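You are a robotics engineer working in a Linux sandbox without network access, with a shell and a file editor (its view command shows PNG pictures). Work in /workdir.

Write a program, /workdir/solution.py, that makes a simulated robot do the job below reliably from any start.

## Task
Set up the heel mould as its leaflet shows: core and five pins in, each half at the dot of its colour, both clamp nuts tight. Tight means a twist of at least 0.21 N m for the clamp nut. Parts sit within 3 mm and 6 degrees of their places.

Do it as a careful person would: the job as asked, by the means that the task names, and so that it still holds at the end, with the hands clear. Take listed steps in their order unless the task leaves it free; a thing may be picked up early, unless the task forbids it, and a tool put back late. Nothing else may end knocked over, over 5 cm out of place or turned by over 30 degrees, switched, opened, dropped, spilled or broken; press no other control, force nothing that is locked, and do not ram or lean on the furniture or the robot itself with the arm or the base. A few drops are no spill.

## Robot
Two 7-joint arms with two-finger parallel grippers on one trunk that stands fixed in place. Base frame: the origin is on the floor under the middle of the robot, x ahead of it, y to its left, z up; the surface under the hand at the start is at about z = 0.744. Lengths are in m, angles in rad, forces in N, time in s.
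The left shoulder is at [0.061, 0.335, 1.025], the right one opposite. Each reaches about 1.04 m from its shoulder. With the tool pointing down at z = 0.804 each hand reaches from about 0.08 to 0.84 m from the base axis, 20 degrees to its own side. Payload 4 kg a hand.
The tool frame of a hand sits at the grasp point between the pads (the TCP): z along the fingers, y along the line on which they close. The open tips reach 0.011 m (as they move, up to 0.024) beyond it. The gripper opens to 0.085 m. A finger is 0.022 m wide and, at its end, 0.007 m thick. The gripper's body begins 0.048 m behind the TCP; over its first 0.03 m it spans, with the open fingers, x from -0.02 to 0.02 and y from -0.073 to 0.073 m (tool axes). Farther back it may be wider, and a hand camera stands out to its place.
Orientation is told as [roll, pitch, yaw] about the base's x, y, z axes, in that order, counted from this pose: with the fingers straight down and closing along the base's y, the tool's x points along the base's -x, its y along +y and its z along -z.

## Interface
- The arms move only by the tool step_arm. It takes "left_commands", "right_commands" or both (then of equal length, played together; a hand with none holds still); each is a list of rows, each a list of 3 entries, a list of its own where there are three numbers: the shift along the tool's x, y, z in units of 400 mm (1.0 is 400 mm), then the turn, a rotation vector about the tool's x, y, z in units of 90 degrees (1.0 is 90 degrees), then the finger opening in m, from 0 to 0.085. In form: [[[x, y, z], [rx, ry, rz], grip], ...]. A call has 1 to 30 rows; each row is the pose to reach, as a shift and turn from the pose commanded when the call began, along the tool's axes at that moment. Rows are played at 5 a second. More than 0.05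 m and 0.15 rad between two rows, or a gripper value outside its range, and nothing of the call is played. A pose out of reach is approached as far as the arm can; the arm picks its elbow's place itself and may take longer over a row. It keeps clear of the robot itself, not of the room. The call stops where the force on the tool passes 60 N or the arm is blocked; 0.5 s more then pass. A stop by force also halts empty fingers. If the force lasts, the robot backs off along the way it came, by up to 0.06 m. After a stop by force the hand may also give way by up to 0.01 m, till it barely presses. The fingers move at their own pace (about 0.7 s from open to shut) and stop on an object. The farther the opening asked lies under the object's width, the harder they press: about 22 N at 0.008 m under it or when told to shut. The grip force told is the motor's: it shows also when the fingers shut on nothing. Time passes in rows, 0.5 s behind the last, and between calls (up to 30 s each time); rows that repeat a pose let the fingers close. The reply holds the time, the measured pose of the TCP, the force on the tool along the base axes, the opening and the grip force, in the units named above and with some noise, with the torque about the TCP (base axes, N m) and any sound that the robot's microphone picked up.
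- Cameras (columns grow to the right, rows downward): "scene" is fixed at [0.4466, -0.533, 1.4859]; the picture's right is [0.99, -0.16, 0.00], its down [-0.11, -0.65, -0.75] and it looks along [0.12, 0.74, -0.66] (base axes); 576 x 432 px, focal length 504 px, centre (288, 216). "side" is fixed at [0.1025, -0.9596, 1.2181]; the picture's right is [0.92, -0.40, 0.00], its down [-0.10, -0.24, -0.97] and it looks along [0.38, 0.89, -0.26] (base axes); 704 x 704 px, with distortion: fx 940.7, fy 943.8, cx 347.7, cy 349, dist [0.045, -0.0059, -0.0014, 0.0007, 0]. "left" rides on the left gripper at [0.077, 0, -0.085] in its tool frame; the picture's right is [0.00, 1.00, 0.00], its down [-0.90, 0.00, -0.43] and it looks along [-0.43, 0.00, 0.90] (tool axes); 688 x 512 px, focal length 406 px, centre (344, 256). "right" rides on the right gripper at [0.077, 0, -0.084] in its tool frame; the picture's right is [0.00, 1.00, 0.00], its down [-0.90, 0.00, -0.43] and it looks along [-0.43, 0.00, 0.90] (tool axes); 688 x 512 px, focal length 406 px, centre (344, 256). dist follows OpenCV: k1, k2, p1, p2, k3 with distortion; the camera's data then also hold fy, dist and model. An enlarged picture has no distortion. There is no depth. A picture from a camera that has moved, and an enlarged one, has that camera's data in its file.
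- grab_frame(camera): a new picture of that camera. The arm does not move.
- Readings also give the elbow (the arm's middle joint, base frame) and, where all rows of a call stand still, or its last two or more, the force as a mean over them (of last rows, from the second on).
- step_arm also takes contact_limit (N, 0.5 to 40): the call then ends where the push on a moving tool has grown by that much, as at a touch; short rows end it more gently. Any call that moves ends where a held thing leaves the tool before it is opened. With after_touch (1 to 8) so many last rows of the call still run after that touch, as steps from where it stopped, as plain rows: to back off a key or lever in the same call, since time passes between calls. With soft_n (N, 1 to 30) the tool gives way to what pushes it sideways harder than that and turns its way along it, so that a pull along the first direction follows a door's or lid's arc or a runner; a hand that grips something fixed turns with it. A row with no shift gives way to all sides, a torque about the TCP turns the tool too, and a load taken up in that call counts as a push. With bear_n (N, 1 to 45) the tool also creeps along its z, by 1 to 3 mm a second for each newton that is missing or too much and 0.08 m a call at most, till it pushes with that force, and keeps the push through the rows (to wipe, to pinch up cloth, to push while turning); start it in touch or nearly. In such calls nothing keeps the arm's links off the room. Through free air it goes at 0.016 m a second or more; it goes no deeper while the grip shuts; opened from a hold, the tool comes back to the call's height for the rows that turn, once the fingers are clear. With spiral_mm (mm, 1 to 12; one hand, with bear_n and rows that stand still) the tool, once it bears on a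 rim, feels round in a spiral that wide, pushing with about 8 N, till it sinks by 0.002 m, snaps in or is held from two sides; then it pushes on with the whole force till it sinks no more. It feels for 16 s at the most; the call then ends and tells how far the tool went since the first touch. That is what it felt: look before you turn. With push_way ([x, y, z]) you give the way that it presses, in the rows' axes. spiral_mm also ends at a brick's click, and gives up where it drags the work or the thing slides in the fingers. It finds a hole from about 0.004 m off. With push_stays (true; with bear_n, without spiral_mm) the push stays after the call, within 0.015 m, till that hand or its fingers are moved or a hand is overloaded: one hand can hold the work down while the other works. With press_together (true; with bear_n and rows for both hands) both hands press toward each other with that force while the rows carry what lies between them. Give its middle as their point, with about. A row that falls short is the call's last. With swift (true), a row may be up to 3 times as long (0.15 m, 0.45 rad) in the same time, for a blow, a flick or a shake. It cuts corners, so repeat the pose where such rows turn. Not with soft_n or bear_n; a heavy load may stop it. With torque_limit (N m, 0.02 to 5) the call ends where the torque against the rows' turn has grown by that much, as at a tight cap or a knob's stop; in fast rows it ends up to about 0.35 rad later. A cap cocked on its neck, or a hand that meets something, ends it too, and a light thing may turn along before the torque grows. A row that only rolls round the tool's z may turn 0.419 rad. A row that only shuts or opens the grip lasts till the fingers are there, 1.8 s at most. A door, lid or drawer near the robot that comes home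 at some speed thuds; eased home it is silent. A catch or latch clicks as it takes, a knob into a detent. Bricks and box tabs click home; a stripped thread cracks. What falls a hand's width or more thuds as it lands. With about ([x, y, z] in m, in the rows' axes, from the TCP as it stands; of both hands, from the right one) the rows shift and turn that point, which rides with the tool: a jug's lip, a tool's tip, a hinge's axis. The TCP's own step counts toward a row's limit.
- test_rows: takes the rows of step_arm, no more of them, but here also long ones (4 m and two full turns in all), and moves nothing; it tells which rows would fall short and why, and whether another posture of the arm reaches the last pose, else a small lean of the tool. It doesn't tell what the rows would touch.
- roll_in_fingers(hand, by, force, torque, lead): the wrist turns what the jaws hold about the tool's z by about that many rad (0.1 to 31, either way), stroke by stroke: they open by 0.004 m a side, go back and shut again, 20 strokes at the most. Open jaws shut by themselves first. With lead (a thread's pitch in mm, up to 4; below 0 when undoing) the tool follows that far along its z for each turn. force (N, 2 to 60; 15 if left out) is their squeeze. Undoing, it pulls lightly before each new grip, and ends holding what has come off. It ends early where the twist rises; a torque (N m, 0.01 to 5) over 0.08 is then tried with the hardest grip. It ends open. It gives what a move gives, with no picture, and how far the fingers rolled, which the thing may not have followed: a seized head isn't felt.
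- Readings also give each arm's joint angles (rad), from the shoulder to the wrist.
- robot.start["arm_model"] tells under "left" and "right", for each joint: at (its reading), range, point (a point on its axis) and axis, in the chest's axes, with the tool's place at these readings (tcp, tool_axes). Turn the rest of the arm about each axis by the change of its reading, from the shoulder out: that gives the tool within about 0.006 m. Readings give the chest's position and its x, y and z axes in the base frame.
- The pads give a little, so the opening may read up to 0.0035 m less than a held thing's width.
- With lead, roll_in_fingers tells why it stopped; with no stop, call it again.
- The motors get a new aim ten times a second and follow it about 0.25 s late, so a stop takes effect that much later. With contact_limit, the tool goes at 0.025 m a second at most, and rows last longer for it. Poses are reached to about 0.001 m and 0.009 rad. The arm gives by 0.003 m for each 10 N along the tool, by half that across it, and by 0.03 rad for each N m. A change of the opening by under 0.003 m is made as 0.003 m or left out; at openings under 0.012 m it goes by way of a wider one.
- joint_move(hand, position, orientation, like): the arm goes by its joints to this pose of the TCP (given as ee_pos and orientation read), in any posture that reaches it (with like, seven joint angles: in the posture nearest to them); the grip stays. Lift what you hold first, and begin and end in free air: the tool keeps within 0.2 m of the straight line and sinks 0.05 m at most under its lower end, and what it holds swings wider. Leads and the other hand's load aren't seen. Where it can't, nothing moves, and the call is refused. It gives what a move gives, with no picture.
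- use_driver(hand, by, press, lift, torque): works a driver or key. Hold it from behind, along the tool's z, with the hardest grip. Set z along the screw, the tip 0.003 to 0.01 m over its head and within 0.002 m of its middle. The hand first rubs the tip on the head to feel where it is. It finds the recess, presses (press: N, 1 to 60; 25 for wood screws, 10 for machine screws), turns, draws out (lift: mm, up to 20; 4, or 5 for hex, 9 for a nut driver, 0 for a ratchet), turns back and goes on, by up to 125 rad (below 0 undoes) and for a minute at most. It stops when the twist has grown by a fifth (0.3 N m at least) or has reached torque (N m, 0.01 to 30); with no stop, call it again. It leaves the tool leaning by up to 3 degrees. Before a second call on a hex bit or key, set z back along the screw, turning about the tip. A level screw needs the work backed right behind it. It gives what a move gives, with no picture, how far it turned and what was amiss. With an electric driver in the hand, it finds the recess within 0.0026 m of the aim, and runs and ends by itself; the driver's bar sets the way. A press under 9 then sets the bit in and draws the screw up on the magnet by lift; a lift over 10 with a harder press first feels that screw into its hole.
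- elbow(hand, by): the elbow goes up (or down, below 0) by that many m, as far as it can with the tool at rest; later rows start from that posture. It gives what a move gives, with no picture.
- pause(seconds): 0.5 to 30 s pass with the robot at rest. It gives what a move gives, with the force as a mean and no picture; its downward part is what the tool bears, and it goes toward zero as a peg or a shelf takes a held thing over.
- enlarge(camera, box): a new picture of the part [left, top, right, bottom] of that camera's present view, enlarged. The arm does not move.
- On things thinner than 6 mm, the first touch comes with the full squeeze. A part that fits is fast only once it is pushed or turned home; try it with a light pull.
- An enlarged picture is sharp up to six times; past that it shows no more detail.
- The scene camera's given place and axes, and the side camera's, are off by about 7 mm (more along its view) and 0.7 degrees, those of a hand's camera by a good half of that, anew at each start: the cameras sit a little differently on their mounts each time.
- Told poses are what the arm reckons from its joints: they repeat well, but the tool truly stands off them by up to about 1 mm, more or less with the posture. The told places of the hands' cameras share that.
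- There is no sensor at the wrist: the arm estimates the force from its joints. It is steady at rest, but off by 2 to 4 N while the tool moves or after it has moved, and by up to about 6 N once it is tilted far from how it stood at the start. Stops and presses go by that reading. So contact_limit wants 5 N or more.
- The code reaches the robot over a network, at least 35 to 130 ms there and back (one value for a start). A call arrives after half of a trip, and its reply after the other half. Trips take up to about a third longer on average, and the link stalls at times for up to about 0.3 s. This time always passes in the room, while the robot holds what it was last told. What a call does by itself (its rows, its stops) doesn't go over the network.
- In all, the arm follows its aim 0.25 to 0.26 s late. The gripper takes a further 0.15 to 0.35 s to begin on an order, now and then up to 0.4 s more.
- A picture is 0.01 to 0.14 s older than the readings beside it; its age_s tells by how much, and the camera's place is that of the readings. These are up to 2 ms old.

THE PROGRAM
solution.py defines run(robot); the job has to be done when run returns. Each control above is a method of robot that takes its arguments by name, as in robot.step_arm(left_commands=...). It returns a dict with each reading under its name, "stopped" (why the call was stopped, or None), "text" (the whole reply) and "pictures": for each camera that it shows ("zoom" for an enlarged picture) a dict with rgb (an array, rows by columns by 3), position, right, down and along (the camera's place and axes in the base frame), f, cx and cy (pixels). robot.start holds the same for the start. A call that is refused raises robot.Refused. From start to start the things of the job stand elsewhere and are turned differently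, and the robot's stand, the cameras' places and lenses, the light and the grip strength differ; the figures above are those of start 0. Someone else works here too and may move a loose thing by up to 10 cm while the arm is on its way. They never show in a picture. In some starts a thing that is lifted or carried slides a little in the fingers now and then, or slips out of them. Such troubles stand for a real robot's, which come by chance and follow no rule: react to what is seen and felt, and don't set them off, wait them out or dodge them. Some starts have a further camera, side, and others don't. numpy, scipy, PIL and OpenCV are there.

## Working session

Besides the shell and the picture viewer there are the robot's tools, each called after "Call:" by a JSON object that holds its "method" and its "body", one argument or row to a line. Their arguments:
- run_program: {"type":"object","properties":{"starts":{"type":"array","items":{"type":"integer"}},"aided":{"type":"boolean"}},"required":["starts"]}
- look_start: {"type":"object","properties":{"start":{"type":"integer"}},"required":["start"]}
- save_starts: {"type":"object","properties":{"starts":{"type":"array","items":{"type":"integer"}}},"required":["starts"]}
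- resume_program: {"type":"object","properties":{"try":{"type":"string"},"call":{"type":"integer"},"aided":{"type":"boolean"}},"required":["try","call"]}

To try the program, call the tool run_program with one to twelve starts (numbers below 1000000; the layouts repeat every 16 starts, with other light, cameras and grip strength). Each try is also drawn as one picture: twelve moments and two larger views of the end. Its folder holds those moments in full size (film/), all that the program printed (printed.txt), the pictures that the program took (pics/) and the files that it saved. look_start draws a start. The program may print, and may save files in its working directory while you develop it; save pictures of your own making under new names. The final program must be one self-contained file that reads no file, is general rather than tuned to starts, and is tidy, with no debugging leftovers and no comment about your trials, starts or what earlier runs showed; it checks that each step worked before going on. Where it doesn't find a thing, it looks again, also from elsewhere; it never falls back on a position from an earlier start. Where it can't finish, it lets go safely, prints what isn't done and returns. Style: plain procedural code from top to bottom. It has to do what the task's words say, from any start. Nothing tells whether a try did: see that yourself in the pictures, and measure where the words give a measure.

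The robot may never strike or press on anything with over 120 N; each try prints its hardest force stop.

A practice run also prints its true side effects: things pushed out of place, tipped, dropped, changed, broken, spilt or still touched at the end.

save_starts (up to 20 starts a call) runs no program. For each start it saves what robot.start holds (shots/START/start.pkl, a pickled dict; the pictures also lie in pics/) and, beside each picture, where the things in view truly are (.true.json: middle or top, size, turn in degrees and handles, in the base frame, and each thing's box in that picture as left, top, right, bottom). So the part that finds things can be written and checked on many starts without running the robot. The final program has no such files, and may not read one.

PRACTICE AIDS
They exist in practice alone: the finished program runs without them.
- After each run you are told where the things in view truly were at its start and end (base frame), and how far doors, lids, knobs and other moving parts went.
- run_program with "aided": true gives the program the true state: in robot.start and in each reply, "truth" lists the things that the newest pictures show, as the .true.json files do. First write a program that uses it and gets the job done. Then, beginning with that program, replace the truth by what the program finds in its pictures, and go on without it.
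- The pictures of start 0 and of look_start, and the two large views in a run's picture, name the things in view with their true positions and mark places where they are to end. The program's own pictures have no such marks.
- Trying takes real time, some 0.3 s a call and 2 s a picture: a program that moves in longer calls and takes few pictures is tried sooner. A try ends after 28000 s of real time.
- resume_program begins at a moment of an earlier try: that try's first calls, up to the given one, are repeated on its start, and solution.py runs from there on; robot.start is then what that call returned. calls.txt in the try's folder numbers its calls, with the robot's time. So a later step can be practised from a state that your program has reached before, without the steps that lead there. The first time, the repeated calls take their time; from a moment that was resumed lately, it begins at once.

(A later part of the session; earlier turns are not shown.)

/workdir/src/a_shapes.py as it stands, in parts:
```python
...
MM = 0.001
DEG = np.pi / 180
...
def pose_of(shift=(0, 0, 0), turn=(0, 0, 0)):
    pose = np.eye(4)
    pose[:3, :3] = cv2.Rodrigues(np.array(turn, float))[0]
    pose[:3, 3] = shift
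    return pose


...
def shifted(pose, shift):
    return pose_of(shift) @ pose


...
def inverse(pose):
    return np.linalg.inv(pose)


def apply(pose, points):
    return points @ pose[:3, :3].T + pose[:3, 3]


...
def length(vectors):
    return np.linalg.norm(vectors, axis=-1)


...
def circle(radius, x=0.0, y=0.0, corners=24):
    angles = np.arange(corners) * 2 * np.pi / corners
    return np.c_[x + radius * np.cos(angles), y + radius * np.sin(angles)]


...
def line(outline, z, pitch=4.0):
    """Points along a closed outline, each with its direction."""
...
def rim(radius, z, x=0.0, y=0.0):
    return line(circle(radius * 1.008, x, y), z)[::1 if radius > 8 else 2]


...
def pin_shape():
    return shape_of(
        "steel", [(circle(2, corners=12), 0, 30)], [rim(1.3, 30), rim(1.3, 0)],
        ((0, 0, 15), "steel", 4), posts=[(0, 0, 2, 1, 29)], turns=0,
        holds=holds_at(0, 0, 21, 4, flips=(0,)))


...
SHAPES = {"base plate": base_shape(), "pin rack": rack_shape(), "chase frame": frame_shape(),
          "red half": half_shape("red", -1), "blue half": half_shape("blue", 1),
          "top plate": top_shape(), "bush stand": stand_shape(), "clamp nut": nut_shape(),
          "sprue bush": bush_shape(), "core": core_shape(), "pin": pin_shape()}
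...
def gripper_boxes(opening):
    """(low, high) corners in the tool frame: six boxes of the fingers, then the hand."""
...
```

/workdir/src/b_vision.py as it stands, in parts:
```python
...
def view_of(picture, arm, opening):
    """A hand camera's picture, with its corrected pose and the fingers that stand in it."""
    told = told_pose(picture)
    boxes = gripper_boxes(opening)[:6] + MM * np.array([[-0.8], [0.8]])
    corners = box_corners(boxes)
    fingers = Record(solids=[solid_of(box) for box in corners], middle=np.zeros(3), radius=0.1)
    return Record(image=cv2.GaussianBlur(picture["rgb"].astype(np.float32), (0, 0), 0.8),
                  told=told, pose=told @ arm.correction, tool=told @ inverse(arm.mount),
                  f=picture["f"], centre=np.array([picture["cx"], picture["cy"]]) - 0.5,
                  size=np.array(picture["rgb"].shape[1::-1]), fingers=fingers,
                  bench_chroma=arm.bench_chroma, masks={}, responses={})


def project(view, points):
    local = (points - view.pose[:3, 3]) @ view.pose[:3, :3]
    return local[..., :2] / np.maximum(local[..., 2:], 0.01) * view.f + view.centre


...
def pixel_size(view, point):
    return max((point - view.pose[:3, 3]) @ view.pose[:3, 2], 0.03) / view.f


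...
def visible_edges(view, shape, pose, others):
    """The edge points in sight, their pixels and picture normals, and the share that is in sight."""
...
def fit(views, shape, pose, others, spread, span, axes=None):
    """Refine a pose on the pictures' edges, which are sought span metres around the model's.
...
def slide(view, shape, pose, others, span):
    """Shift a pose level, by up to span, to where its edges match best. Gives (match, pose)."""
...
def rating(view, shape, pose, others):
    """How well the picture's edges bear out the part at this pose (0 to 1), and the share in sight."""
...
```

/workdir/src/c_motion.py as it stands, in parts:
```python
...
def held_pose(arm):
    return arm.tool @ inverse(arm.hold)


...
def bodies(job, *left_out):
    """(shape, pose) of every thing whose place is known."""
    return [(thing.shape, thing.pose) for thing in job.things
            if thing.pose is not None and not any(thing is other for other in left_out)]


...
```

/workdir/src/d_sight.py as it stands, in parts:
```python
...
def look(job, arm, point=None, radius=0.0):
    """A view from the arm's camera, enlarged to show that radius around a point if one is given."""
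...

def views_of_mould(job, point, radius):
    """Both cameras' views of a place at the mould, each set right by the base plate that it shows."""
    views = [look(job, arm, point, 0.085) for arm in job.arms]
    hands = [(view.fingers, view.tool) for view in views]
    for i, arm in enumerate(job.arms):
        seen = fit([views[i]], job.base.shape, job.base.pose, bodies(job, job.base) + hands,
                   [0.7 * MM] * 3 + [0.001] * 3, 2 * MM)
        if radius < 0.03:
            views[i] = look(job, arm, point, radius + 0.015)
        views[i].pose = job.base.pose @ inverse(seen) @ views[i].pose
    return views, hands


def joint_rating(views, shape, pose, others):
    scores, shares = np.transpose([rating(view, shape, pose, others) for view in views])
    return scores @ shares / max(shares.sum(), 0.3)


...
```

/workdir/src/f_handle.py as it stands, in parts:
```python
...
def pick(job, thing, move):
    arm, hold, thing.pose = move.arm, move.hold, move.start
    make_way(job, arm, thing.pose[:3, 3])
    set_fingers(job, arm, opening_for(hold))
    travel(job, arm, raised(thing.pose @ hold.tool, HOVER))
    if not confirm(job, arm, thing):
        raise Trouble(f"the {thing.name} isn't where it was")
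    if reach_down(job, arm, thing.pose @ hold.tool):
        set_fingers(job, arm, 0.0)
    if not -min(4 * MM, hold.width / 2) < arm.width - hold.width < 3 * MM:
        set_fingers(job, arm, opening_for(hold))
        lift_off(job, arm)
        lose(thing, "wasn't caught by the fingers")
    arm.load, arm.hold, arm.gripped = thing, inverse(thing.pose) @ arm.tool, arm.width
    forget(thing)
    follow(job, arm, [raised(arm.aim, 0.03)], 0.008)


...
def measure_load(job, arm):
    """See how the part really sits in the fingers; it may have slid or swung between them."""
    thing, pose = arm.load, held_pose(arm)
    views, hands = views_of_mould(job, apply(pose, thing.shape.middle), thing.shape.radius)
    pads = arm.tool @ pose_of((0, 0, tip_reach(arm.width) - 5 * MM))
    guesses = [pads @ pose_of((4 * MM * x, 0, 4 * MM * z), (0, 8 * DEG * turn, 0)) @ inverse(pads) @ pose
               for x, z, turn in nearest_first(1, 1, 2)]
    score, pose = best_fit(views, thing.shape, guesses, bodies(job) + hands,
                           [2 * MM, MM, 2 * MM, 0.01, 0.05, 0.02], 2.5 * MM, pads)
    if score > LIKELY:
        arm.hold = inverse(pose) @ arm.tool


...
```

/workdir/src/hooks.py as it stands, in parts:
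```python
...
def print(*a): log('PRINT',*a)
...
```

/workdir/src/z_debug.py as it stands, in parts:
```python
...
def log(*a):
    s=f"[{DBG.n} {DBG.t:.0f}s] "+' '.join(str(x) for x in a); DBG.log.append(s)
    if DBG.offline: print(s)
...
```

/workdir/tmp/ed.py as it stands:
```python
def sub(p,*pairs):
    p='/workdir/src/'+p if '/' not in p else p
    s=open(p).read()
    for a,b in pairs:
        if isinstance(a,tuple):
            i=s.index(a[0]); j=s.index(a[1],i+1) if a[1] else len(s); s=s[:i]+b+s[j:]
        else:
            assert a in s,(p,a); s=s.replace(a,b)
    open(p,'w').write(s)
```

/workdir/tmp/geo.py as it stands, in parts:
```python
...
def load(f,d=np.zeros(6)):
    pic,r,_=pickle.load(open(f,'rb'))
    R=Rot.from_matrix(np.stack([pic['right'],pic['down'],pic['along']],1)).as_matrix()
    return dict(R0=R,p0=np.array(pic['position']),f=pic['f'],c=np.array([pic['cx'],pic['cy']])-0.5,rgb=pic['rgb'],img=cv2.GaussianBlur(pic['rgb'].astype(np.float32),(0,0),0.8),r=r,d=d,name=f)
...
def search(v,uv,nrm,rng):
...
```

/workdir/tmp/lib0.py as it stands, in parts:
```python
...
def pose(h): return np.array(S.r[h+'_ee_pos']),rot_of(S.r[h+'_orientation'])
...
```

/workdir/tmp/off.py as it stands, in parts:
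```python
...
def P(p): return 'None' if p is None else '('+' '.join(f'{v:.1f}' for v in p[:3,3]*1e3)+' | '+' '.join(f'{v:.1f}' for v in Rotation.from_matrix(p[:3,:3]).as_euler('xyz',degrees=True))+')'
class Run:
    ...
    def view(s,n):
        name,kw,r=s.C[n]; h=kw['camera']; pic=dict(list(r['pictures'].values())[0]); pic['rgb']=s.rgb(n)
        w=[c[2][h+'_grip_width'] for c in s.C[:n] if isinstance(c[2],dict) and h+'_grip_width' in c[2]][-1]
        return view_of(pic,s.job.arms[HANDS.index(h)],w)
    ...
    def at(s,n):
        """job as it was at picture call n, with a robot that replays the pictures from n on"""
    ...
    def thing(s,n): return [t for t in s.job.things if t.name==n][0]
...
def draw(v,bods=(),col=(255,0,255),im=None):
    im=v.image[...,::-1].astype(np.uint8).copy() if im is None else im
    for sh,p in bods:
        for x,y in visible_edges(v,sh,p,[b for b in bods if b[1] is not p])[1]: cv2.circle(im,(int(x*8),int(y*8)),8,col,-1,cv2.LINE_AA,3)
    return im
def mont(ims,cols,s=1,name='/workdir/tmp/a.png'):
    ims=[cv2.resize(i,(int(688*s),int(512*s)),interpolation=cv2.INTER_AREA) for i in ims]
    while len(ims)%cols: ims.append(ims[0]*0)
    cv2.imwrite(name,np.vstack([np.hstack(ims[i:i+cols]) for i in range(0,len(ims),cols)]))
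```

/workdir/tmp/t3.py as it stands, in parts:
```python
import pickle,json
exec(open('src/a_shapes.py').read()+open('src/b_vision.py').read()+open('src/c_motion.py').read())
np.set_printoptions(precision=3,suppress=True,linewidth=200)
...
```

View /workdir/tmp/a.png

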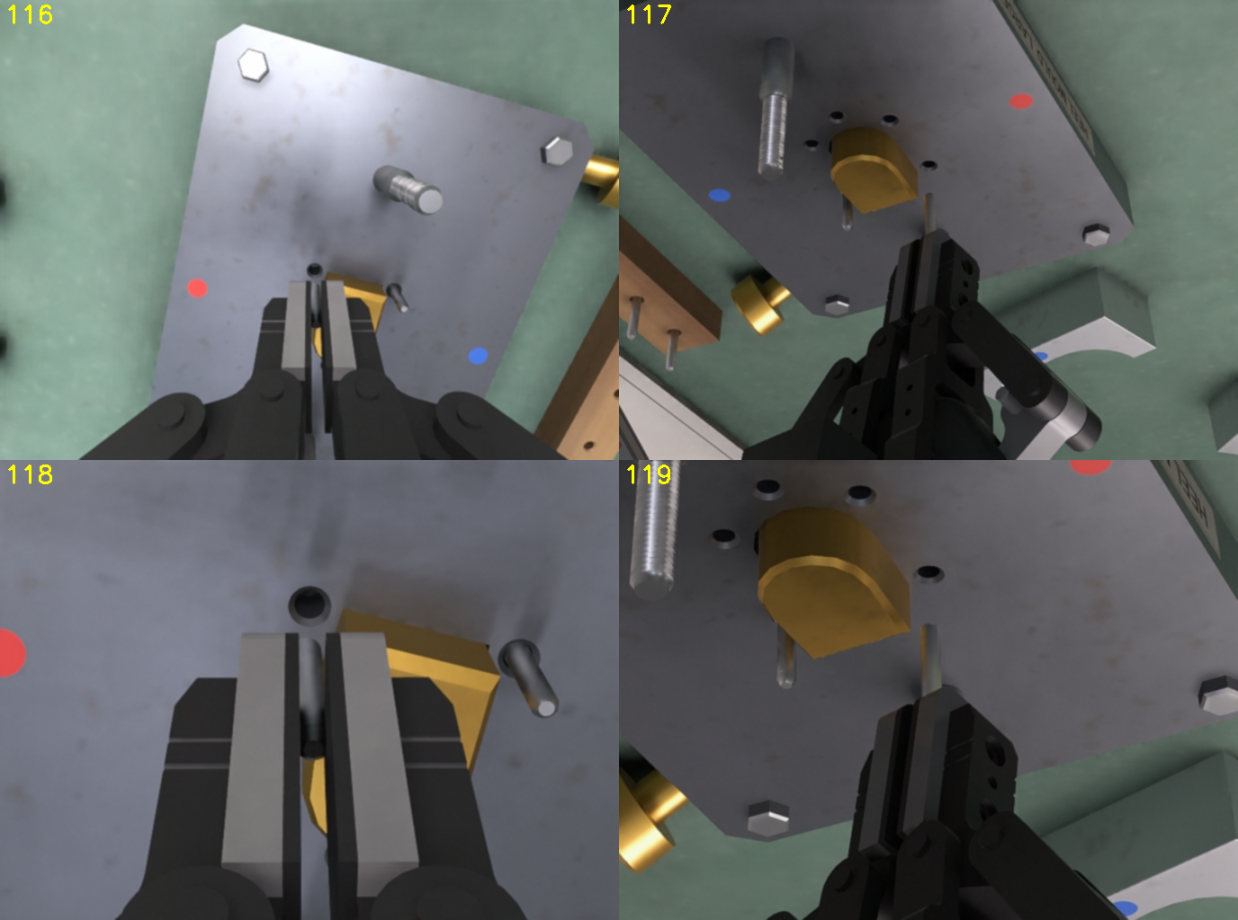

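```bash
cd /workdir && export OMP_NUM_THREADS=1 OPENBLAS_NUM_THREADS=1 && cat > tmp/ml.py <<'E'
exec(open('/workdir/tmp/off.py').read())
def crop(v,sh,poses,others,R=0.022,S=400):
    c=project(v,apply(poses[0],sh.middle)); r=max(R,sh.radius*1.2)/pixel_size(v,apply(poses[0],sh.middle)); k=S/(2*r)
    M=np.array([[k,0,S/2-k*c[0]],[0,k,S/2-k*c[1]]]); im=cv2.warpAffine(np.clip(v.image[...,::-1]*1.4,0,255).astype(np.uint8),M,(S,S),flags=cv2.INTER_CUBIC)
    for p,col in zip(poses,((0,255,0),(255,0,255))):
        for x,y in visible_edges(v,sh,p,others)[1]@M[:,:2].T+M[:,2]: cv2.circle(im,(int(x*8),int(y*8)),10,col,-1,cv2.LINE_AA,3)
    return im
if __name__=='__main__':
    r=Run(int(sys.argv[1]),int(sys.argv[2])); cols=[]
    _v=views_of_mould
    def views_of_mould(*a):
        global V; V=_v(*a); return V
    for n in map(int,sys.argv[3:]):
        j=r.at(n); arm=[a for a in j.arms if a.load is not None][0]; p0=held_pose(arm); measure_load(j,arm); p1=held_pose(arm)
        o=bodies(j)+V[1]; sh=arm.load.shape
        print(n,P(inverse(p0)@p1),[np.round(rating(v,sh,p,o),2) for p in(p0,p1) for v in V[0]])
        cols.append(np.vstack([crop(v,sh,[p0,p1],o) for v in V[0]]))
    cv2.imwrite('tmp/a.png',np.hstack(cols))
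E
python3 tmp/ml.py 17 16 86 116 201
```

```text
86 (-4.1 -0.6 0.3 | 0.1 8.2 -0.0) [array([0.49, 0.16]), array([0.01, 0.34]), array([0.92, 0.2 ]), array([0.75, 0.32])]
116 (-3.3 -0.5 2.2 | 0.0 7.1 -0.0) [array([0.22, 0.18]), array([0.13, 0.34]), array([0.73, 0.24]), array([0.88, 0.26])]
201 (-3.6 -0.7 4.1 | 0.0 7.7 -0.0) [array([0.05, 0.54]), array([0.22, 0.28]), array([0.91, 0.22]), array([0.88, 0.16])]
```

View /workdir/tmp/a.png

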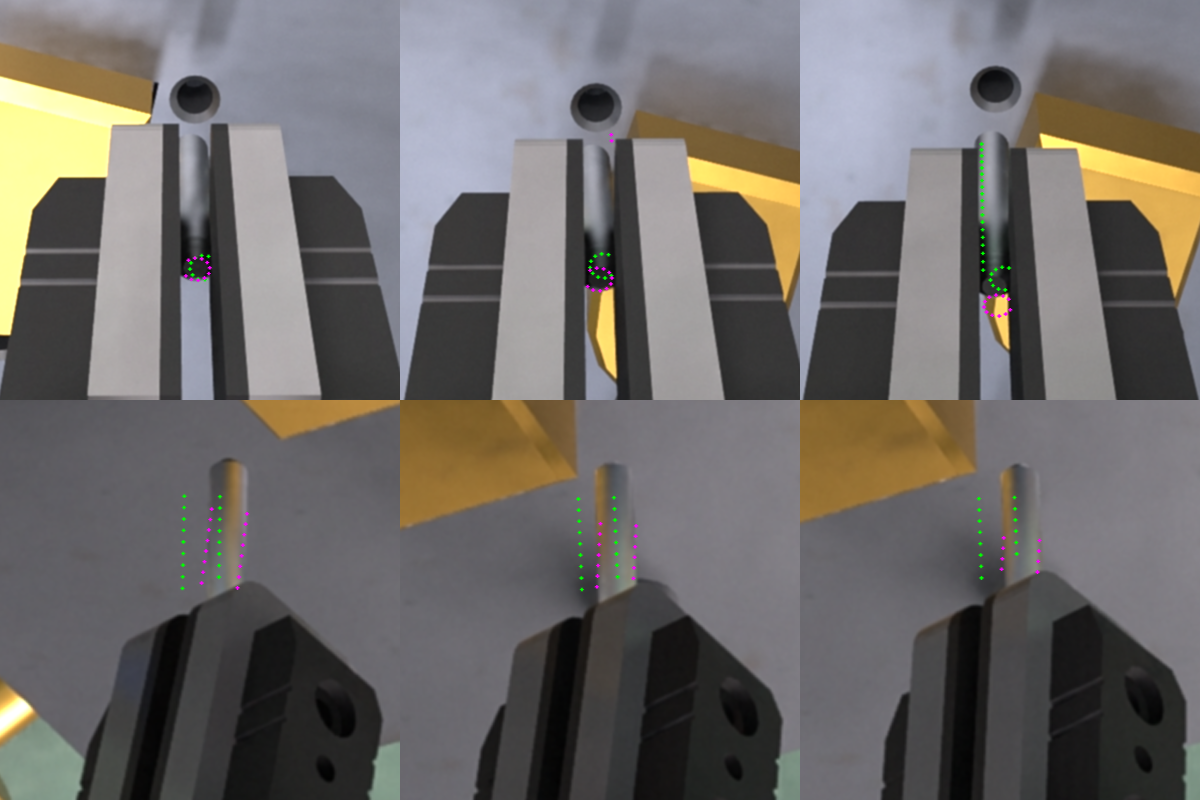

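```bash
cd /workdir && export OMP_NUM_THREADS=1 OPENBLAS_NUM_THREADS=1 && grep -h "cal \|base plate" runs/017_start16/log.txt && cat > tmp/x.py <<'E'
exec(open('/workdir/tmp/off.py').read())
r=Run(17,16); j=r.at(116)
vs=[r.view(116),r.view(117)]
hands=[(v.fingers,v.tool) for v in vs]
ims=[]
for v in vs:
    seen=fit([v], j.base.shape, j.base.pose, bodies(j, j.base) + hands,[0.7 * MM] * 3 + [0.001] * 3, 2 * MM)
    print(P(inverse(j.base.pose)@seen),rating(v,j.base.shape,seen,hands),rating(v,j.base.shape,j.base.pose,hands))
    im=draw(v,[(j.base.shape,j.base.pose)],(0,255,0)); ims.append(draw(v,[(j.base.shape,seen)],im=im))
mont(ims,2,1)
E
python3 tmp/x.py
```

```text
[12 36s] cal left (637.8 99.8 769.4 | -0.0 -0.0 -85.1) (-2.2 -2.3 13.0 | -0.1 0.1 0.0)
[23 68s] cal right (637.7 99.2 769.4 | -0.0 -0.0 -85.1) (2.9 2.7 2.7 | 0.2 0.4 -0.0)
[59 130s] base plate 0.0 (637.8 99.5 769.4 | -0.0 -0.0 -85.1) 
(-0.6 -0.1 -0.1 | -0.0 -0.0 -0.0) (np.float32(0.97160923), np.float64(0.4712041884816754)) (np.float32(0.58606255), np.float64(0.4712041884816754))
(-0.1 0.6 0.2 | 0.0 -0.0 0.0) (np.float32(0.1740942), np.float64(0.7631578947368421)) (np.float32(0.09366111), np.float64(0.7631578947368421))
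```

View /workdir/tmp/a.png

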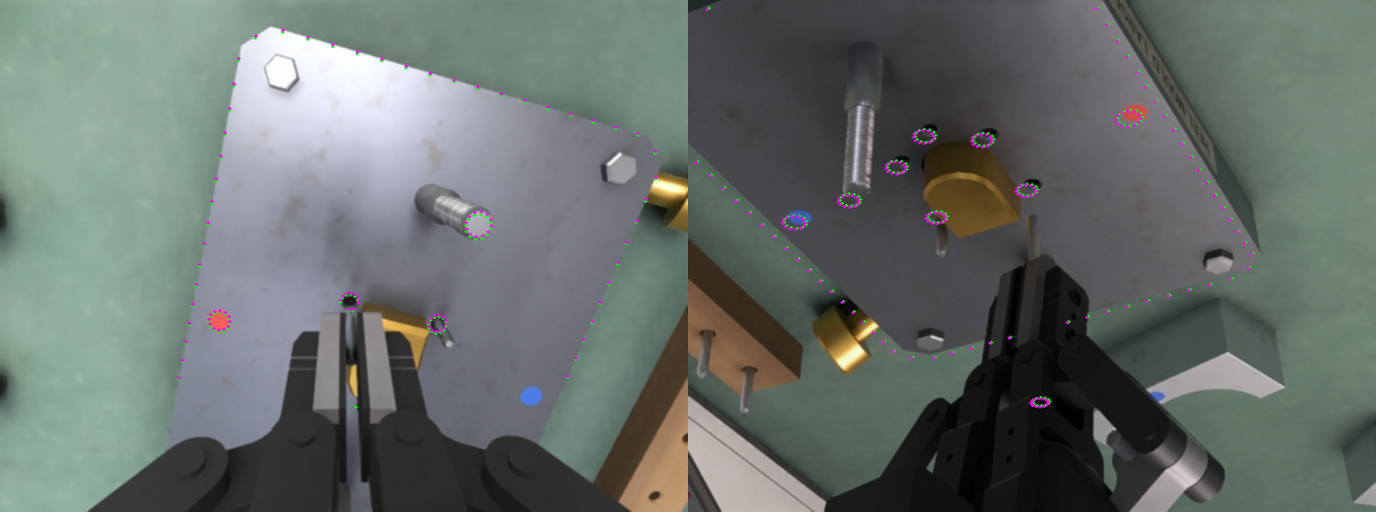

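```bash
cd /workdir && export OMP_NUM_THREADS=1 OPENBLAS_NUM_THREADS=1 && cat > tmp/reg.py <<'E'
exec(open('/workdir/tmp/off.py').read())
import re as _re
out=[]
for d in sorted(glob.glob('/workdir/runs/01[567]_*')):
    run,st=int(d.split('/')[-1][:3]),int(d.split('start')[1])
    try: r=Run(run,st)
    except Exception as e: continue
    L=[l for l in open(d+'/log.txt') if ' load ' in l]
    res=[]
    for l in L[::3]:
        n=int(l[1:].split()[0]); name=_re.search(r'load ([a-z ]+) ',l)[1]; n0=n-(3 if SHAPES[name].radius<0.03 else 1)
        j=r.at(n0); vs=[r.view(n0),r.view(n0+1)]; hands=[(v.fingers,v.tool) for v in vs]; o=bodies(j,j.base)+hands
        for v,a in zip(vs,j.arms):
            old=fit([v], j.base.shape, j.base.pose, o,[0.7 * MM] * 3 + [0.001] * 3, 2 * MM)
            s=slide(v,j.base.shape,j.base.pose,o,0.01)[1]
            ax=v.pose.copy(); ax[:3,3]=j.base.pose[:3,3]
            new=j.base.pose
            for span in (7*MM,2*MM):
                new=fit([v], j.base.shape, new, o,[span,span,0.7*MM] + [0.001] * 3, span, ax)
            dd=(inverse(ax)@new-inverse(ax)@j.base.pose)[:3,3]*1e3
            res.append(f"{a.hand[0]}{'*' if a.load else ''} {rating(v,j.base.shape,old,o)[0]:.2f}>{rating(v,j.base.shape,new,o)[0]:.2f} ({dd[0]:.1f},{dd[1]:.1f})")
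    print(run,st,' | '.join(res[:8]))
E
python3 tmp/reg.py
```

```text
15 1 l* 0.89>0.90 (0.1,-0.4) | r 0.90>0.89 (-0.2,0.5) | l 0.98>0.97 (-0.2,0.1) | r* 0.94>0.95 (0.1,0.1) | l 0.96>0.96 (-0.4,0.1) | r* 0.96>0.97 (-0.5,0.2) | l 0.83>0.83 (-0.5,0.1) | r* 0.68>0.68 (-0.1,0.6)
15 3 l* 0.74>0.74 (-0.0,-0.5) | r 0.85>0.85 (0.8,0.0) | l* 0.91>0.91 (-0.1,-0.7) | r 0.94>0.94 (0.8,0.0) | l 0.68>0.67 (1.2,-1.3) | r* 0.83>0.83 (-0.3,0.5) | l* 0.48>0.48 (0.0,-0.2) | r 0.57>0.57 (0.3,0.6)
15 5 l* 0.80>0.82 (-0.1,0.1) | r 0.87>0.87 (0.1,0.5) | l 0.91>0.93 (-0.5,0.1) | r* 0.95>0.95 (-0.0,0.2) | l 0.77>0.78 (-0.4,-0.0) | r* 0.72>0.73 (-0.0,0.3) | l* 0.54>0.54 (-0.2,-0.1) | r 0.61>0.61 (0.3,0.3)
15 8 l* 0.82>0.83 (-0.8,0.8) | r 0.88>0.87 (-1.0,1.1)
15 9 l* 0.77>0.77 (0.1,-0.7) | r 0.85>0.85 (0.1,-0.7) | l* 0.95>0.95 (0.2,-0.6) | r 0.95>0.95 (0.2,-0.7) | l 0.71>0.71 (0.1,-0.1) | r* 0.72>0.72 (0.1,-0.2) | l* 0.50>0.51 (0.2,-0.5) | r 0.65>0.63 (0.4,-0.7)
16 0 l* 0.82>0.81 (-0.3,0.1) | r 0.84>0.85 (-0.5,0.3)
16 11 l 0.81>0.81 (0.3,0.6) | r* 0.81>0.79 (-0.7,-0.9) | l 0.93>0.92 (0.2,0.7) | r* 0.96>0.96 (0.6,0.9) | l 0.83>0.83 (0.1,0.6) | r* 0.74>0.74 (0.6,1.1) | l* 0.24>0.21 (0.4,-1.5) | r 0.63>0.64 (0.7,0.9)
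16 14 l* 0.76>0.74 (-0.5,-0.2) | r 0.88>0.88 (-0.1,0.4) | l* 0.96>0.96 (-0.4,-0.0) | r 0.97>0.97 (-0.2,0.4) | l 0.75>0.75 (-0.8,0.5) | r* 0.73>0.73 (-0.1,0.3) | l* 0.47>0.48 (-0.4,-0.1) | r 0.64>0.63 (0.0,0.7)
16 2 l 0.80>0.80 (1.1,0.3) | r* 0.87>0.86 (-0.2,0.3) | l 0.91>0.91 (1.0,0.3) | r* 0.97>0.97 (-0.2,0.1) | l 0.92>0.91 (1.1,0.3) | r* 0.98>0.98 (-0.5,-0.1) | l 0.74>0.74 (0.8,0.3) | r* 0.72>0.72 (-0.3,0.4)
16 6 l* 0.77>0.77 (-0.7,-0.3) | r 0.88>0.89 (-1.4,0.5) | l* 0.97>0.97 (-0.2,-0.7) | r 0.92>0.92 (-1.4,0.5) | l* 0.99>0.99 (-0.1,0.8) | r 0.94>0.94 (-1.4,0.4) | l* 0.86>0.86 (-0.6,-0.4) | r 0.84>0.85 (-1.4,0.4)
16 7 l* 0.94>0.94 (0.5,0.2) | r 0.90>0.90 (0.2,-0.2) | l 0.96>0.95 (0.1,-0.6) | r* 0.96>0.96 (0.1,-0.7) | l 0.81>0.80 (0.1,-0.5) | r* 0.73>0.73 (0.4,-0.3) | l* 0.79>0.78 (-0.1,-0.5) | r 0.84>0.84 (0.1,-0.2)
17 10 l 0.79>0.80 (-0.7,0.8) | r* 0.85>0.86 (-0.2,0.1) | l 0.90>0.90 (-0.8,0.8) | r* 0.96>0.96 (-0.2,0.0) | l 0.93>0.92 (-0.8,0.7) | r* 0.94>0.94 (-0.7,-0.2) | l* 0.79>0.79 (-0.2,-0.1) | r 0.85>0.84 (0.3,0.2)
17 12 l 0.75>0.74 (0.4,-0.3) | r* 0.88>0.87 (0.2,0.0) | l* 0.95>0.95 (0.3,0.1) | r 0.94>0.94 (0.3,0.1) | l* 0.98>0.98 (0.3,0.4) | r 0.97>0.97 (0.3,0.1) | l* 0.84>0.85 (-0.1,-0.3) | r 0.86>0.86 (0.4,-0.3)
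17 13 l* 0.84>0.84 (0.3,0.3) | r 0.88>0.88 (1.0,0.5) | l 0.92>0.92 (0.7,-0.2) | r* 0.96>0.96 (0.1,-0.4) | l 0.76>0.76 (0.6,-0.5) | r* 0.73>0.74 (-0.1,0.0) | l* 0.56>0.55 (0.1,0.0) | r 0.70>0.70 (0.6,0.6)
17 15 l* 0.77>0.77 (0.6,0.1) | r 0.84>0.84 (0.2,0.1) | l* 0.94>0.94 (0.3,0.2) | r 0.95>0.96 (0.1,0.1) | l 0.75>0.76 (1.0,-0.0) | r* 0.71>0.70 (0.6,-0.0) | l* 0.56>0.56 (0.5,0.3) | r 0.61>0.61 (0.4,0.0)
17 16 l* 0.74>0.74 (0.1,-0.8) | r 0.25>0.86 (1.7,-1.8) | l* 0.98>0.98 (0.1,-0.6) | r 0.17>0.91 (1.7,-1.7) | l* 0.97>0.97 (0.5,-0.7) | r 0.17>0.95 (1.6,-1.8) | l* 0.99>0.99 (0.3,-0.7) | r 0.17>0.92 (1.8,-1.6)
17 8 l* 0.81>0.81 (-0.9,0.7) | r 0.89>0.89 (-0.3,0.7) | l 0.92>0.92 (-0.1,0.3) | r* 0.94>0.94 (-0.7,0.8) | l 0.79>0.79 (0.0,0.2) | r* 0.71>0.72 (-0.9,0.7) | l* 0.52>0.52 (-0.6,0.7) | r 0.67>0.67 (-0.3,0.6)
```

```bash
cd /workdir && export OMP_NUM_THREADS=1 OPENBLAS_NUM_THREADS=1 && cat > tmp/e.py <<'E'
exec(open('/workdir/tmp/ed.py').read())
sub('d_sight.py',(('def views_of_mould','def joint_rating'),'''def views_of_mould(job, point, radius):
    """Both cameras' views of a place at the mould, each set right by the base plate that it shows."""
    views = [look(job, arm, point, 0.085) for arm in job.arms]
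    hands = [(view.fingers, view.tool) for view in views]
    others = bodies(job, job.base) + hands + [(arm.load.shape, held_pose(arm)) for arm in job.arms if arm.load]
    for i, arm in enumerate(job.arms):
        seen, axes = job.base.pose, shifted(views[i].pose, (job.base.pose - views[i].pose)[:3, 3])
        for span in (0.014 * length((axes - views[i].pose)[:3, 3]), 2 * MM):
            seen = fit([views[i]], job.base.shape, seen, others, [span, span, 0.7 * MM] + [0.001] * 3, span, axes)
        if radius < 0.03:
            views[i] = look(job, arm, point, radius + 0.015)
        views[i].pose = job.base.pose @ inverse(seen) @ views[i].pose
    return views, hands


'''))
sub('a_shapes.py',('''        "steel", [(circle(2, corners=12), 0, 30)], [rim(1.3, 30), rim(1.3, 0)],''',
'''        "steel", [(circle(2, corners=12), 0.7, 29.3), (circle(1.3, corners=12), 0, 30)],
        [rim(1.3, 0), line(circle(2), 0.7), rim(2, 29.3), rim(1.3, 30)],'''))
E
python3 tmp/e.py; cat > tmp/mlall.py <<'E'
exec(open('/workdir/tmp/off.py').read())
import re as _re
TN={'core':'pocket core','pin':'core pin','red half':'red dot mould half','blue half':'blue dot mould half'}
for d in sorted(glob.glob('/workdir/runs/'+sys.argv[2])):
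    run,st=int(d.split('/')[-1][:3]),int(d.split('start')[1])
    try: r=Run(run,st)
    except Exception as e: continue
    res=[]
    for l in open(d+'/log.txt'):
        if ' load '+sys.argv[1] not in l: continue
        n=int(l[1:].split()[0]); name=_re.search(r'load ([a-z ]+) ',l)[1]; n0=n-(3 if SHAPES[name].radius<0.03 else 1)
        r.at(n); truth=r.truth
        j=r.at(n0); arm=[a for a in j.arms if a.load is not None][0]; p0=held_pose(arm)
        _b=best_fit
        def best_fit(*a):
            global S; S=_b(*a); return S
        measure_load(j,arm); best_fit=_b; p=held_pose(arm); m=apply(p,arm.load.shape.middle)
        T=min(truth[TN.get(name,name)],key=lambda t:length(m-t['centre'])); e=(m-T['centre'])*1e3; e0=(apply(p0,arm.load.shape.middle)-T['centre'])*1e3
        res.append(f"{n0}:{S[0]:.2f}({e[0]:.1f} {e[1]:.1f} {e[2]:.1f}|{np.arccos(p[2,2])/DEG:.0f}/{T['tilt']:.0f})")
    print(run,st,' '.join(res))
E
python3 tmp/mlall.py pin '01[567]_*'
```

```text
15 1 97:0.93(0.8 0.0 0.6|1/0) 106:0.86(0.2 -0.2 0.2|0/0) 126:0.90(0.7 -0.5 0.0|0/1) 144:0.71(0.7 -0.3 1.2|2/0) 162:0.83(0.8 -0.4 0.7|0/1) 184:0.94(0.5 0.2 0.3|1/0)
15 3 100:0.85(0.9 0.3 0.7|0/0) 118:0.87(0.6 0.1 0.6|0/0) 136:0.86(-0.0 0.4 0.3|1/1) 154:0.93(-0.1 -0.1 1.1|1/1) 172:0.94(0.7 -0.4 0.2|1/0)
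15 5 93:0.93(-0.3 -0.4 -0.1|1/1) 114:0.94(-0.5 -0.3 -0.3|0/0) 132:0.85(-0.5 -0.6 0.2|1/1) 153:0.74(0.1 0.6 -0.1|0/1) 174:0.85(0.1 -0.6 -0.3|1/1)
15 8 92:0.81(0.2 0.4 -0.4|3/1)
15 9 84:0.86(0.6 -0.6 -0.3|0/0) 102:0.90(0.1 -1.2 -0.2|1/0) 141:0.88(-0.1 -2.2 1.3|2/0) 159:0.90(0.3 -1.0 -0.4|0/0) 177:0.95(0.5 -0.7 -0.3|1/0)
16 0 101:0.80(0.1 0.3 -0.1|0/0)
16 11 120:0.95(-0.3 -0.0 -0.2|0/1) 144:0.87(0.1 -0.7 0.2|2/1) 167:0.93(-0.8 -0.9 0.1|1/0) 193:0.97(-0.0 -0.6 0.1|1/0) 218:0.84(-1.4 1.1 2.2|0/1)
16 14 96:0.91(-0.9 -0.9 -0.5|0/0) 122:0.93(-1.2 -0.6 -0.0|1/1) 146:0.91(-0.7 -0.7 0.2|0/0) 170:0.86(-0.5 -0.8 0.6|2/1) 193:0.88(-0.8 -0.7 -0.8|0/1)
16 2 110:0.94(-0.7 -1.0 0.4|0/0) 133:0.92(-0.7 -1.1 0.4|0/1) 156:0.83(-0.5 -1.8 0.2|5/0) 185:0.80(0.5 -0.1 0.8|3/3) 208:0.78(-0.0 -0.1 -0.0|0/0) 233:0.95(-0.1 -1.3 0.0|1/0)
16 6 88:0.91(-0.0 -0.5 -0.2|1/0) 95:0.87(0.5 -0.7 0.1|0/0) 118:0.85(0.8 -0.4 0.1|1/0) 141:0.95(-0.2 -0.7 -0.4|0/1) 164:0.82(-1.2 -1.2 -0.1|5/1) 219:0.91(0.1 -0.3 -0.4|1/0)
16 7 87:0.83(0.2 -0.2 -0.1|1/1) 110:0.96(0.2 0.1 0.4|0/0) 133:0.91(0.3 -0.6 0.1|0/0) 156:0.85(0.2 -0.7 0.2|1/1) 182:0.86(0.1 -0.1 0.1|1/0)
17 10 98:0.92(-0.1 0.1 0.6|1/1) 121:0.93(0.1 0.2 0.8|0/0) 147:0.71(-0.5 0.3 0.1|1/0) 154:0.94(-2.5 2.7 2.8|0/2) 180:0.69(0.1 -0.2 1.1|0/1) 205:0.87(0.1 -0.2 0.1|0/0)
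17 12 95:0.82(0.0 0.6 0.9|1/1) 118:0.90(1.0 0.7 0.0|0/1) 142:0.81(0.6 0.1 0.1|1/1) 149:0.88(0.2 -0.4 0.9|0/0) 174:0.88(0.4 -0.0 0.3|1/0) 197:0.94(0.9 0.0 0.6|1/1) 204:0.90(0.4 -0.3 0.4|1/1)
17 13 118:0.90(0.3 1.0 -0.1|1/1) 141:0.94(-0.1 1.4 0.1|0/0) 164:0.88(0.4 0.9 -0.1|1/1) 189:0.92(-0.1 0.6 0.2|1/0) 216:0.87(0.4 0.3 0.6|1/1)
17 15 98:0.87(-0.3 0.2 0.5|0/1) 121:0.81(0.2 0.5 0.5|0/0) 145:0.86(-0.1 0.6 0.1|0/0) 168:0.90(-0.2 1.0 0.1|0/0) 192:0.86(-0.2 0.4 0.2|1/0)
17 16 86:0.88(0.2 -0.5 -0.6|0/0) 93:0.91(0.3 -1.1 -0.7|8/8) 116:0.88(0.5 -1.0 -0.2|0/1) 123:0.85(0.2 -1.0 -2.9|2/7) 133:0.84(0.3 -1.4 -0.7|1/6) 140:0.86(0.5 -2.0 0.1|1/4) 148:0.94(-0.1 -0.8 0.5|2/2) 155:0.87(-0.4 -0.7 -0.0|0/1) 201:0.85(0.1 -0.2 -0.4|0/0) 210:0.83(0.3 -1.6 -0.1|3/8) 218:0.85(0.9 -1.9 -0.5|2/7) 226:0.84(0.6 -1.7 0.4|1/5)
17 8 95:0.95(-0.5 0.3 -0.1|1/0) 118:0.82(-1.2 2.2 2.3|1/0) 141:0.82(0.6 -0.8 0.2|2/1) 164:0.89(-0.1 0.1 0.2|0/1) 221:0.99(0.5 0.2 0.7|1/0)
```

```bash
cd /workdir && export OMP_NUM_THREADS=1 OPENBLAS_NUM_THREADS=1 && cat > tmp/ml.py <<'E'
exec(open('/workdir/tmp/off.py').read())
def crop(v,sh,poses,others,R=0.022,S=300):
    c=project(v,apply(poses[0],sh.middle)); r=max(R,sh.radius*1.2)/pixel_size(v,apply(poses[0],sh.middle)); k=S/(2*r)
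    M=np.array([[k,0,S/2-k*c[0]],[0,k,S/2-k*c[1]]]); im=cv2.warpAffine(np.clip(v.image[...,::-1]*1.3,0,255).astype(np.uint8),M,(S,S),flags=cv2.INTER_CUBIC)
    for p,col in zip(poses,((0,255,0),(255,0,255))):
        for x,y in visible_edges(v,sh,p,others)[1]@M[:,:2].T+M[:,2]: cv2.circle(im,(int(x*8),int(y*8)),6,col,-1,cv2.LINE_AA,3)
    return im
if __name__=='__main__':
    cols=[]
    _v=views_of_mould
    def views_of_mould(*a):
        global V; V=_v(*a); return V
    for a in sys.argv[1:]:
        run,st,n=map(int,a.split(':')); r=Run(run,st)
        j=r.at(n); arm=[a for a in j.arms if a.load is not None][0]; p0=held_pose(arm); measure_load(j,arm); p1=held_pose(arm)
        o=bodies(j)+V[1]; sh=arm.load.shape
        print(n,P(inverse(p0)@p1),[np.round(rating(v,sh,p,o),2) for p in(p0,p1) for v in V[0]])
        cols.append(np.vstack([crop(v,sh,[p0,p1],o) for v in V[0]]))
    cv2.imwrite('tmp/a.png',np.hstack(cols))
E
python3 tmp/ml.py 15:9:141 16:11:218 16:2:156 16:6:164 17:8:118
```

```text
141 (2.0 -1.6 1.8 | -0.4 2.2 -0.2) [array([0.29, 0.35]), array([0.84, 0.44]), array([0.8 , 0.41]), array([0.95, 0.44])]
218 (-0.7 -0.2 1.1 | -0.2 0.0 -0.1) [array([0.17, 0.46]), array([0.41, 0.26]), array([1.  , 0.46]), array([0.55, 0.26])]
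156 (-1.0 -0.3 -0.4 | 0.3 -4.8 0.2) [array([0.39, 0.45]), array([0.32, 0.37]), array([0.94, 0.43]), array([0.68, 0.32])]
164 (-3.5 0.7 -0.4 | -0.2 4.8 0.0) [array([0.17, 0.33]), array([0.07, 0.43]), array([0.8 , 0.57]), array([0.85, 0.44])]
118 (1.8 -1.0 1.7 | -0.2 0.6 -0.1) [array([0.14, 0.46]), array([0.31, 0.44]), array([0.96, 0.45]), array([0.7 , 0.51])]
```

View /workdir/tmp/a.png

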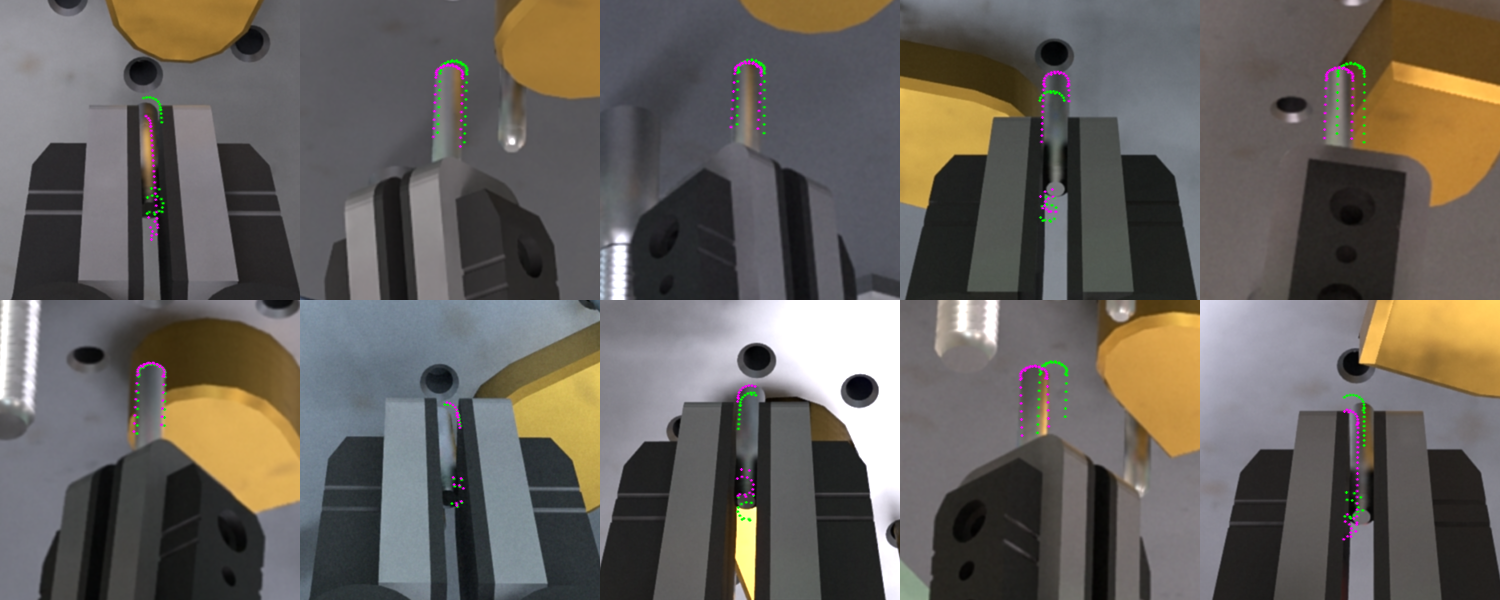

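```bash
cd /workdir && export OMP_NUM_THREADS=1 OPENBLAS_NUM_THREADS=1 && cat > tmp/e.py <<'E'
exec(open('/workdir/tmp/ed.py').read())
sub('b_vision.py',('gripper_boxes(opening)[:6] + MM','gripper_boxes(opening + 3.5 * MM)[:6] + MM'))
sub('f_handle.py',('''    arm.load, arm.hold, arm.gripped = thing, inverse(thing.pose) @ arm.tool, arm.width
''','''    along_pads = (inverse(thing.pose @ hold.tool) @ arm.tool)[:3, 3] * (1, 0, 1)
    arm.load, arm.hold, arm.gripped = thing, hold.tool @ pose_of(along_pads), arm.width
'''),('[2 * MM, MM, 2 * MM, 0.01, 0.05, 0.02]','[2 * MM, 0.5 * MM, 2 * MM, 0.01, 0.05, 0.02]'))
E
python3 tmp/e.py; sed -i 's/p0=held_pose(arm)$/h=inverse(arm.hold); h[1,3]-=apply(h,np.array([0,0,.025]))[1]*(name=="pin"); arm.hold=inverse(h); p0=held_pose(arm)/' tmp/mlall.py; python3 tmp/mlall.py pin '01[567]_*'
```

```text
15 1 97:0.73(0.5 0.1 0.6|1/0) 106:0.72(0.1 0.1 0.4|1/0) 126:0.73(0.4 -0.5 0.0|1/1) 144:0.60(-0.3 -1.6 1.3|10/0) 162:0.68(0.7 -0.4 0.7|0/1) 184:0.74(1.4 -0.2 0.2|5/0)
15 3 100:0.75(0.9 -0.3 0.7|3/0) 118:0.73(-0.3 -0.7 2.0|5/0) 136:0.71(-0.0 0.4 0.3|1/1) 154:0.74(-0.1 -0.3 1.2|0/1) 172:0.72(1.6 -0.4 0.2|5/0)
15 5 93:0.75(-0.2 -0.4 -0.1|1/1) 114:0.71(-1.0 -2.7 -0.7|11/0) 132:0.72(-0.6 -0.4 0.2|0/1) 153:0.71(-4.0 -0.3 -7.7|2/1) 174:0.58(1.1 -2.0 0.2|7/1)
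15 8 92:0.71(0.5 -0.2 -0.6|1/1)
15 9 84:0.63(-0.1 0.9 -1.0|7/0) 102:0.67(-0.3 -1.7 0.9|5/0) 141:0.72(-0.2 -1.8 1.3|0/0) 159:0.68(0.3 -0.1 -1.0|1/0) 177:0.70(0.5 -0.5 -0.3|1/0)
16 0 101:0.74(-0.1 0.4 -0.0|1/0)
16 11 120:0.91(-0.3 -0.1 -0.2|1/1) 144:0.86(-0.1 -1.0 0.2|0/1) 167:0.86(-0.8 -0.9 0.0|1/0) 193:0.94(-0.1 -0.6 0.0|0/0) 218:0.77(-0.6 1.1 2.8|7/1)
16 14 96:0.82(-0.9 -1.1 -0.4|1/0) 122:0.79(-1.3 -0.7 -0.0|0/1) 146:0.73(-0.7 0.6 0.0|5/0) 170:0.71(-0.5 -1.0 0.7|2/1) 193:0.77(-0.9 -0.8 -0.8|0/1)
16 2 110:0.78(-0.8 -0.9 0.4|1/0) 133:0.74(-0.8 -1.1 0.4|0/1) 156:0.71(-0.5 -0.7 0.2|1/0) 185:0.55(0.3 1.4 2.4|0/3) 208:0.70(-0.0 -0.1 -0.0|0/0) 233:0.85(-0.1 -1.3 -0.0|0/0)
16 6 88:0.75(-0.3 -0.6 -0.2|0/0) 95:0.72(0.4 -2.0 -1.7|1/0) 118:0.76(0.3 -0.9 1.2|5/0) 141:0.79(-0.3 -0.7 -0.4|0/1) 164:0.87(-0.1 -0.8 -0.1|0/1) 219:0.76(0.2 -0.3 -0.4|1/0)
16 7 87:0.78(0.0 -0.8 -0.2|4/1) 110:0.73(0.2 0.1 0.4|0/0) 133:0.67(0.1 0.5 0.2|5/0) 156:0.76(0.3 -0.7 0.2|0/1) 182:0.70(0.2 -0.1 0.1|1/0)
17 10 98:0.77(-0.0 0.1 0.6|0/1) 121:0.73(0.1 0.2 0.7|0/0) 147:0.68(-0.5 0.3 0.1|1/0) 154:0.68(-3.0 -2.6 -5.1|5/0) 180:0.68(0.0 -0.3 1.0|0/1) 205:0.75(0.1 -0.1 0.1|1/0)
17 12 95:0.62(-0.2 0.1 1.2|1/1) 118:0.71(1.0 -0.0 0.3|1/1) 142:0.78(0.6 0.1 0.1|1/1) 149:0.74(0.2 -0.1 0.5|1/0) 174:0.75(1.7 0.1 0.3|6/0) 197:0.76(0.8 -0.1 0.6|1/1) 204:0.71(-0.3 -0.6 0.6|4/1)
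17 13 118:0.76(0.1 -0.5 -2.2|12/1) 141:0.77(-0.0 1.2 0.1|1/0) 164:0.74(0.4 1.0 -0.1|1/1) 189:0.82(-0.1 0.6 0.2|1/0) 216:0.70(0.5 0.3 0.6|1/1)
17 15 98:0.78(-0.1 0.3 0.4|1/1) 121:0.67(0.1 -0.0 0.8|1/0) 145:0.71(1.2 1.7 -2.1|7/0) 168:0.68(-0.3 1.1 0.1|1/0) 192:0.70(-0.2 0.3 0.3|1/0)
17 16 86:0.83(0.6 -0.1 -1.2|2/0) 93:0.72(0.4 -0.9 -1.1|6/8) 116:0.82(0.9 -0.4 -0.8|1/1) 123:0.62(0.2 -1.2 -3.7|1/7) 133:0.76(0.5 0.7 -3.4|7/6) 140:0.78(0.6 0.1 -1.0|4/4) 148:0.75(-0.1 -0.8 0.5|2/2) 155:0.76(0.1 -0.3 -0.2|1/1) 201:0.80(0.1 -0.1 -0.4|0/0) 210:0.78(-0.1 0.6 -0.5|12/8) 218:0.74(0.4 -1.0 -0.6|8/7) 226:0.67(0.1 -0.4 0.1|5/5)
17 8 95:0.76(-0.2 0.2 -0.1|0/0) 118:0.77(-0.1 -0.0 0.3|1/0) 141:0.73(0.7 -0.9 0.4|1/1) 164:0.76(-0.1 0.1 0.2|0/1) 221:0.84(0.5 0.1 0.7|1/0)
```

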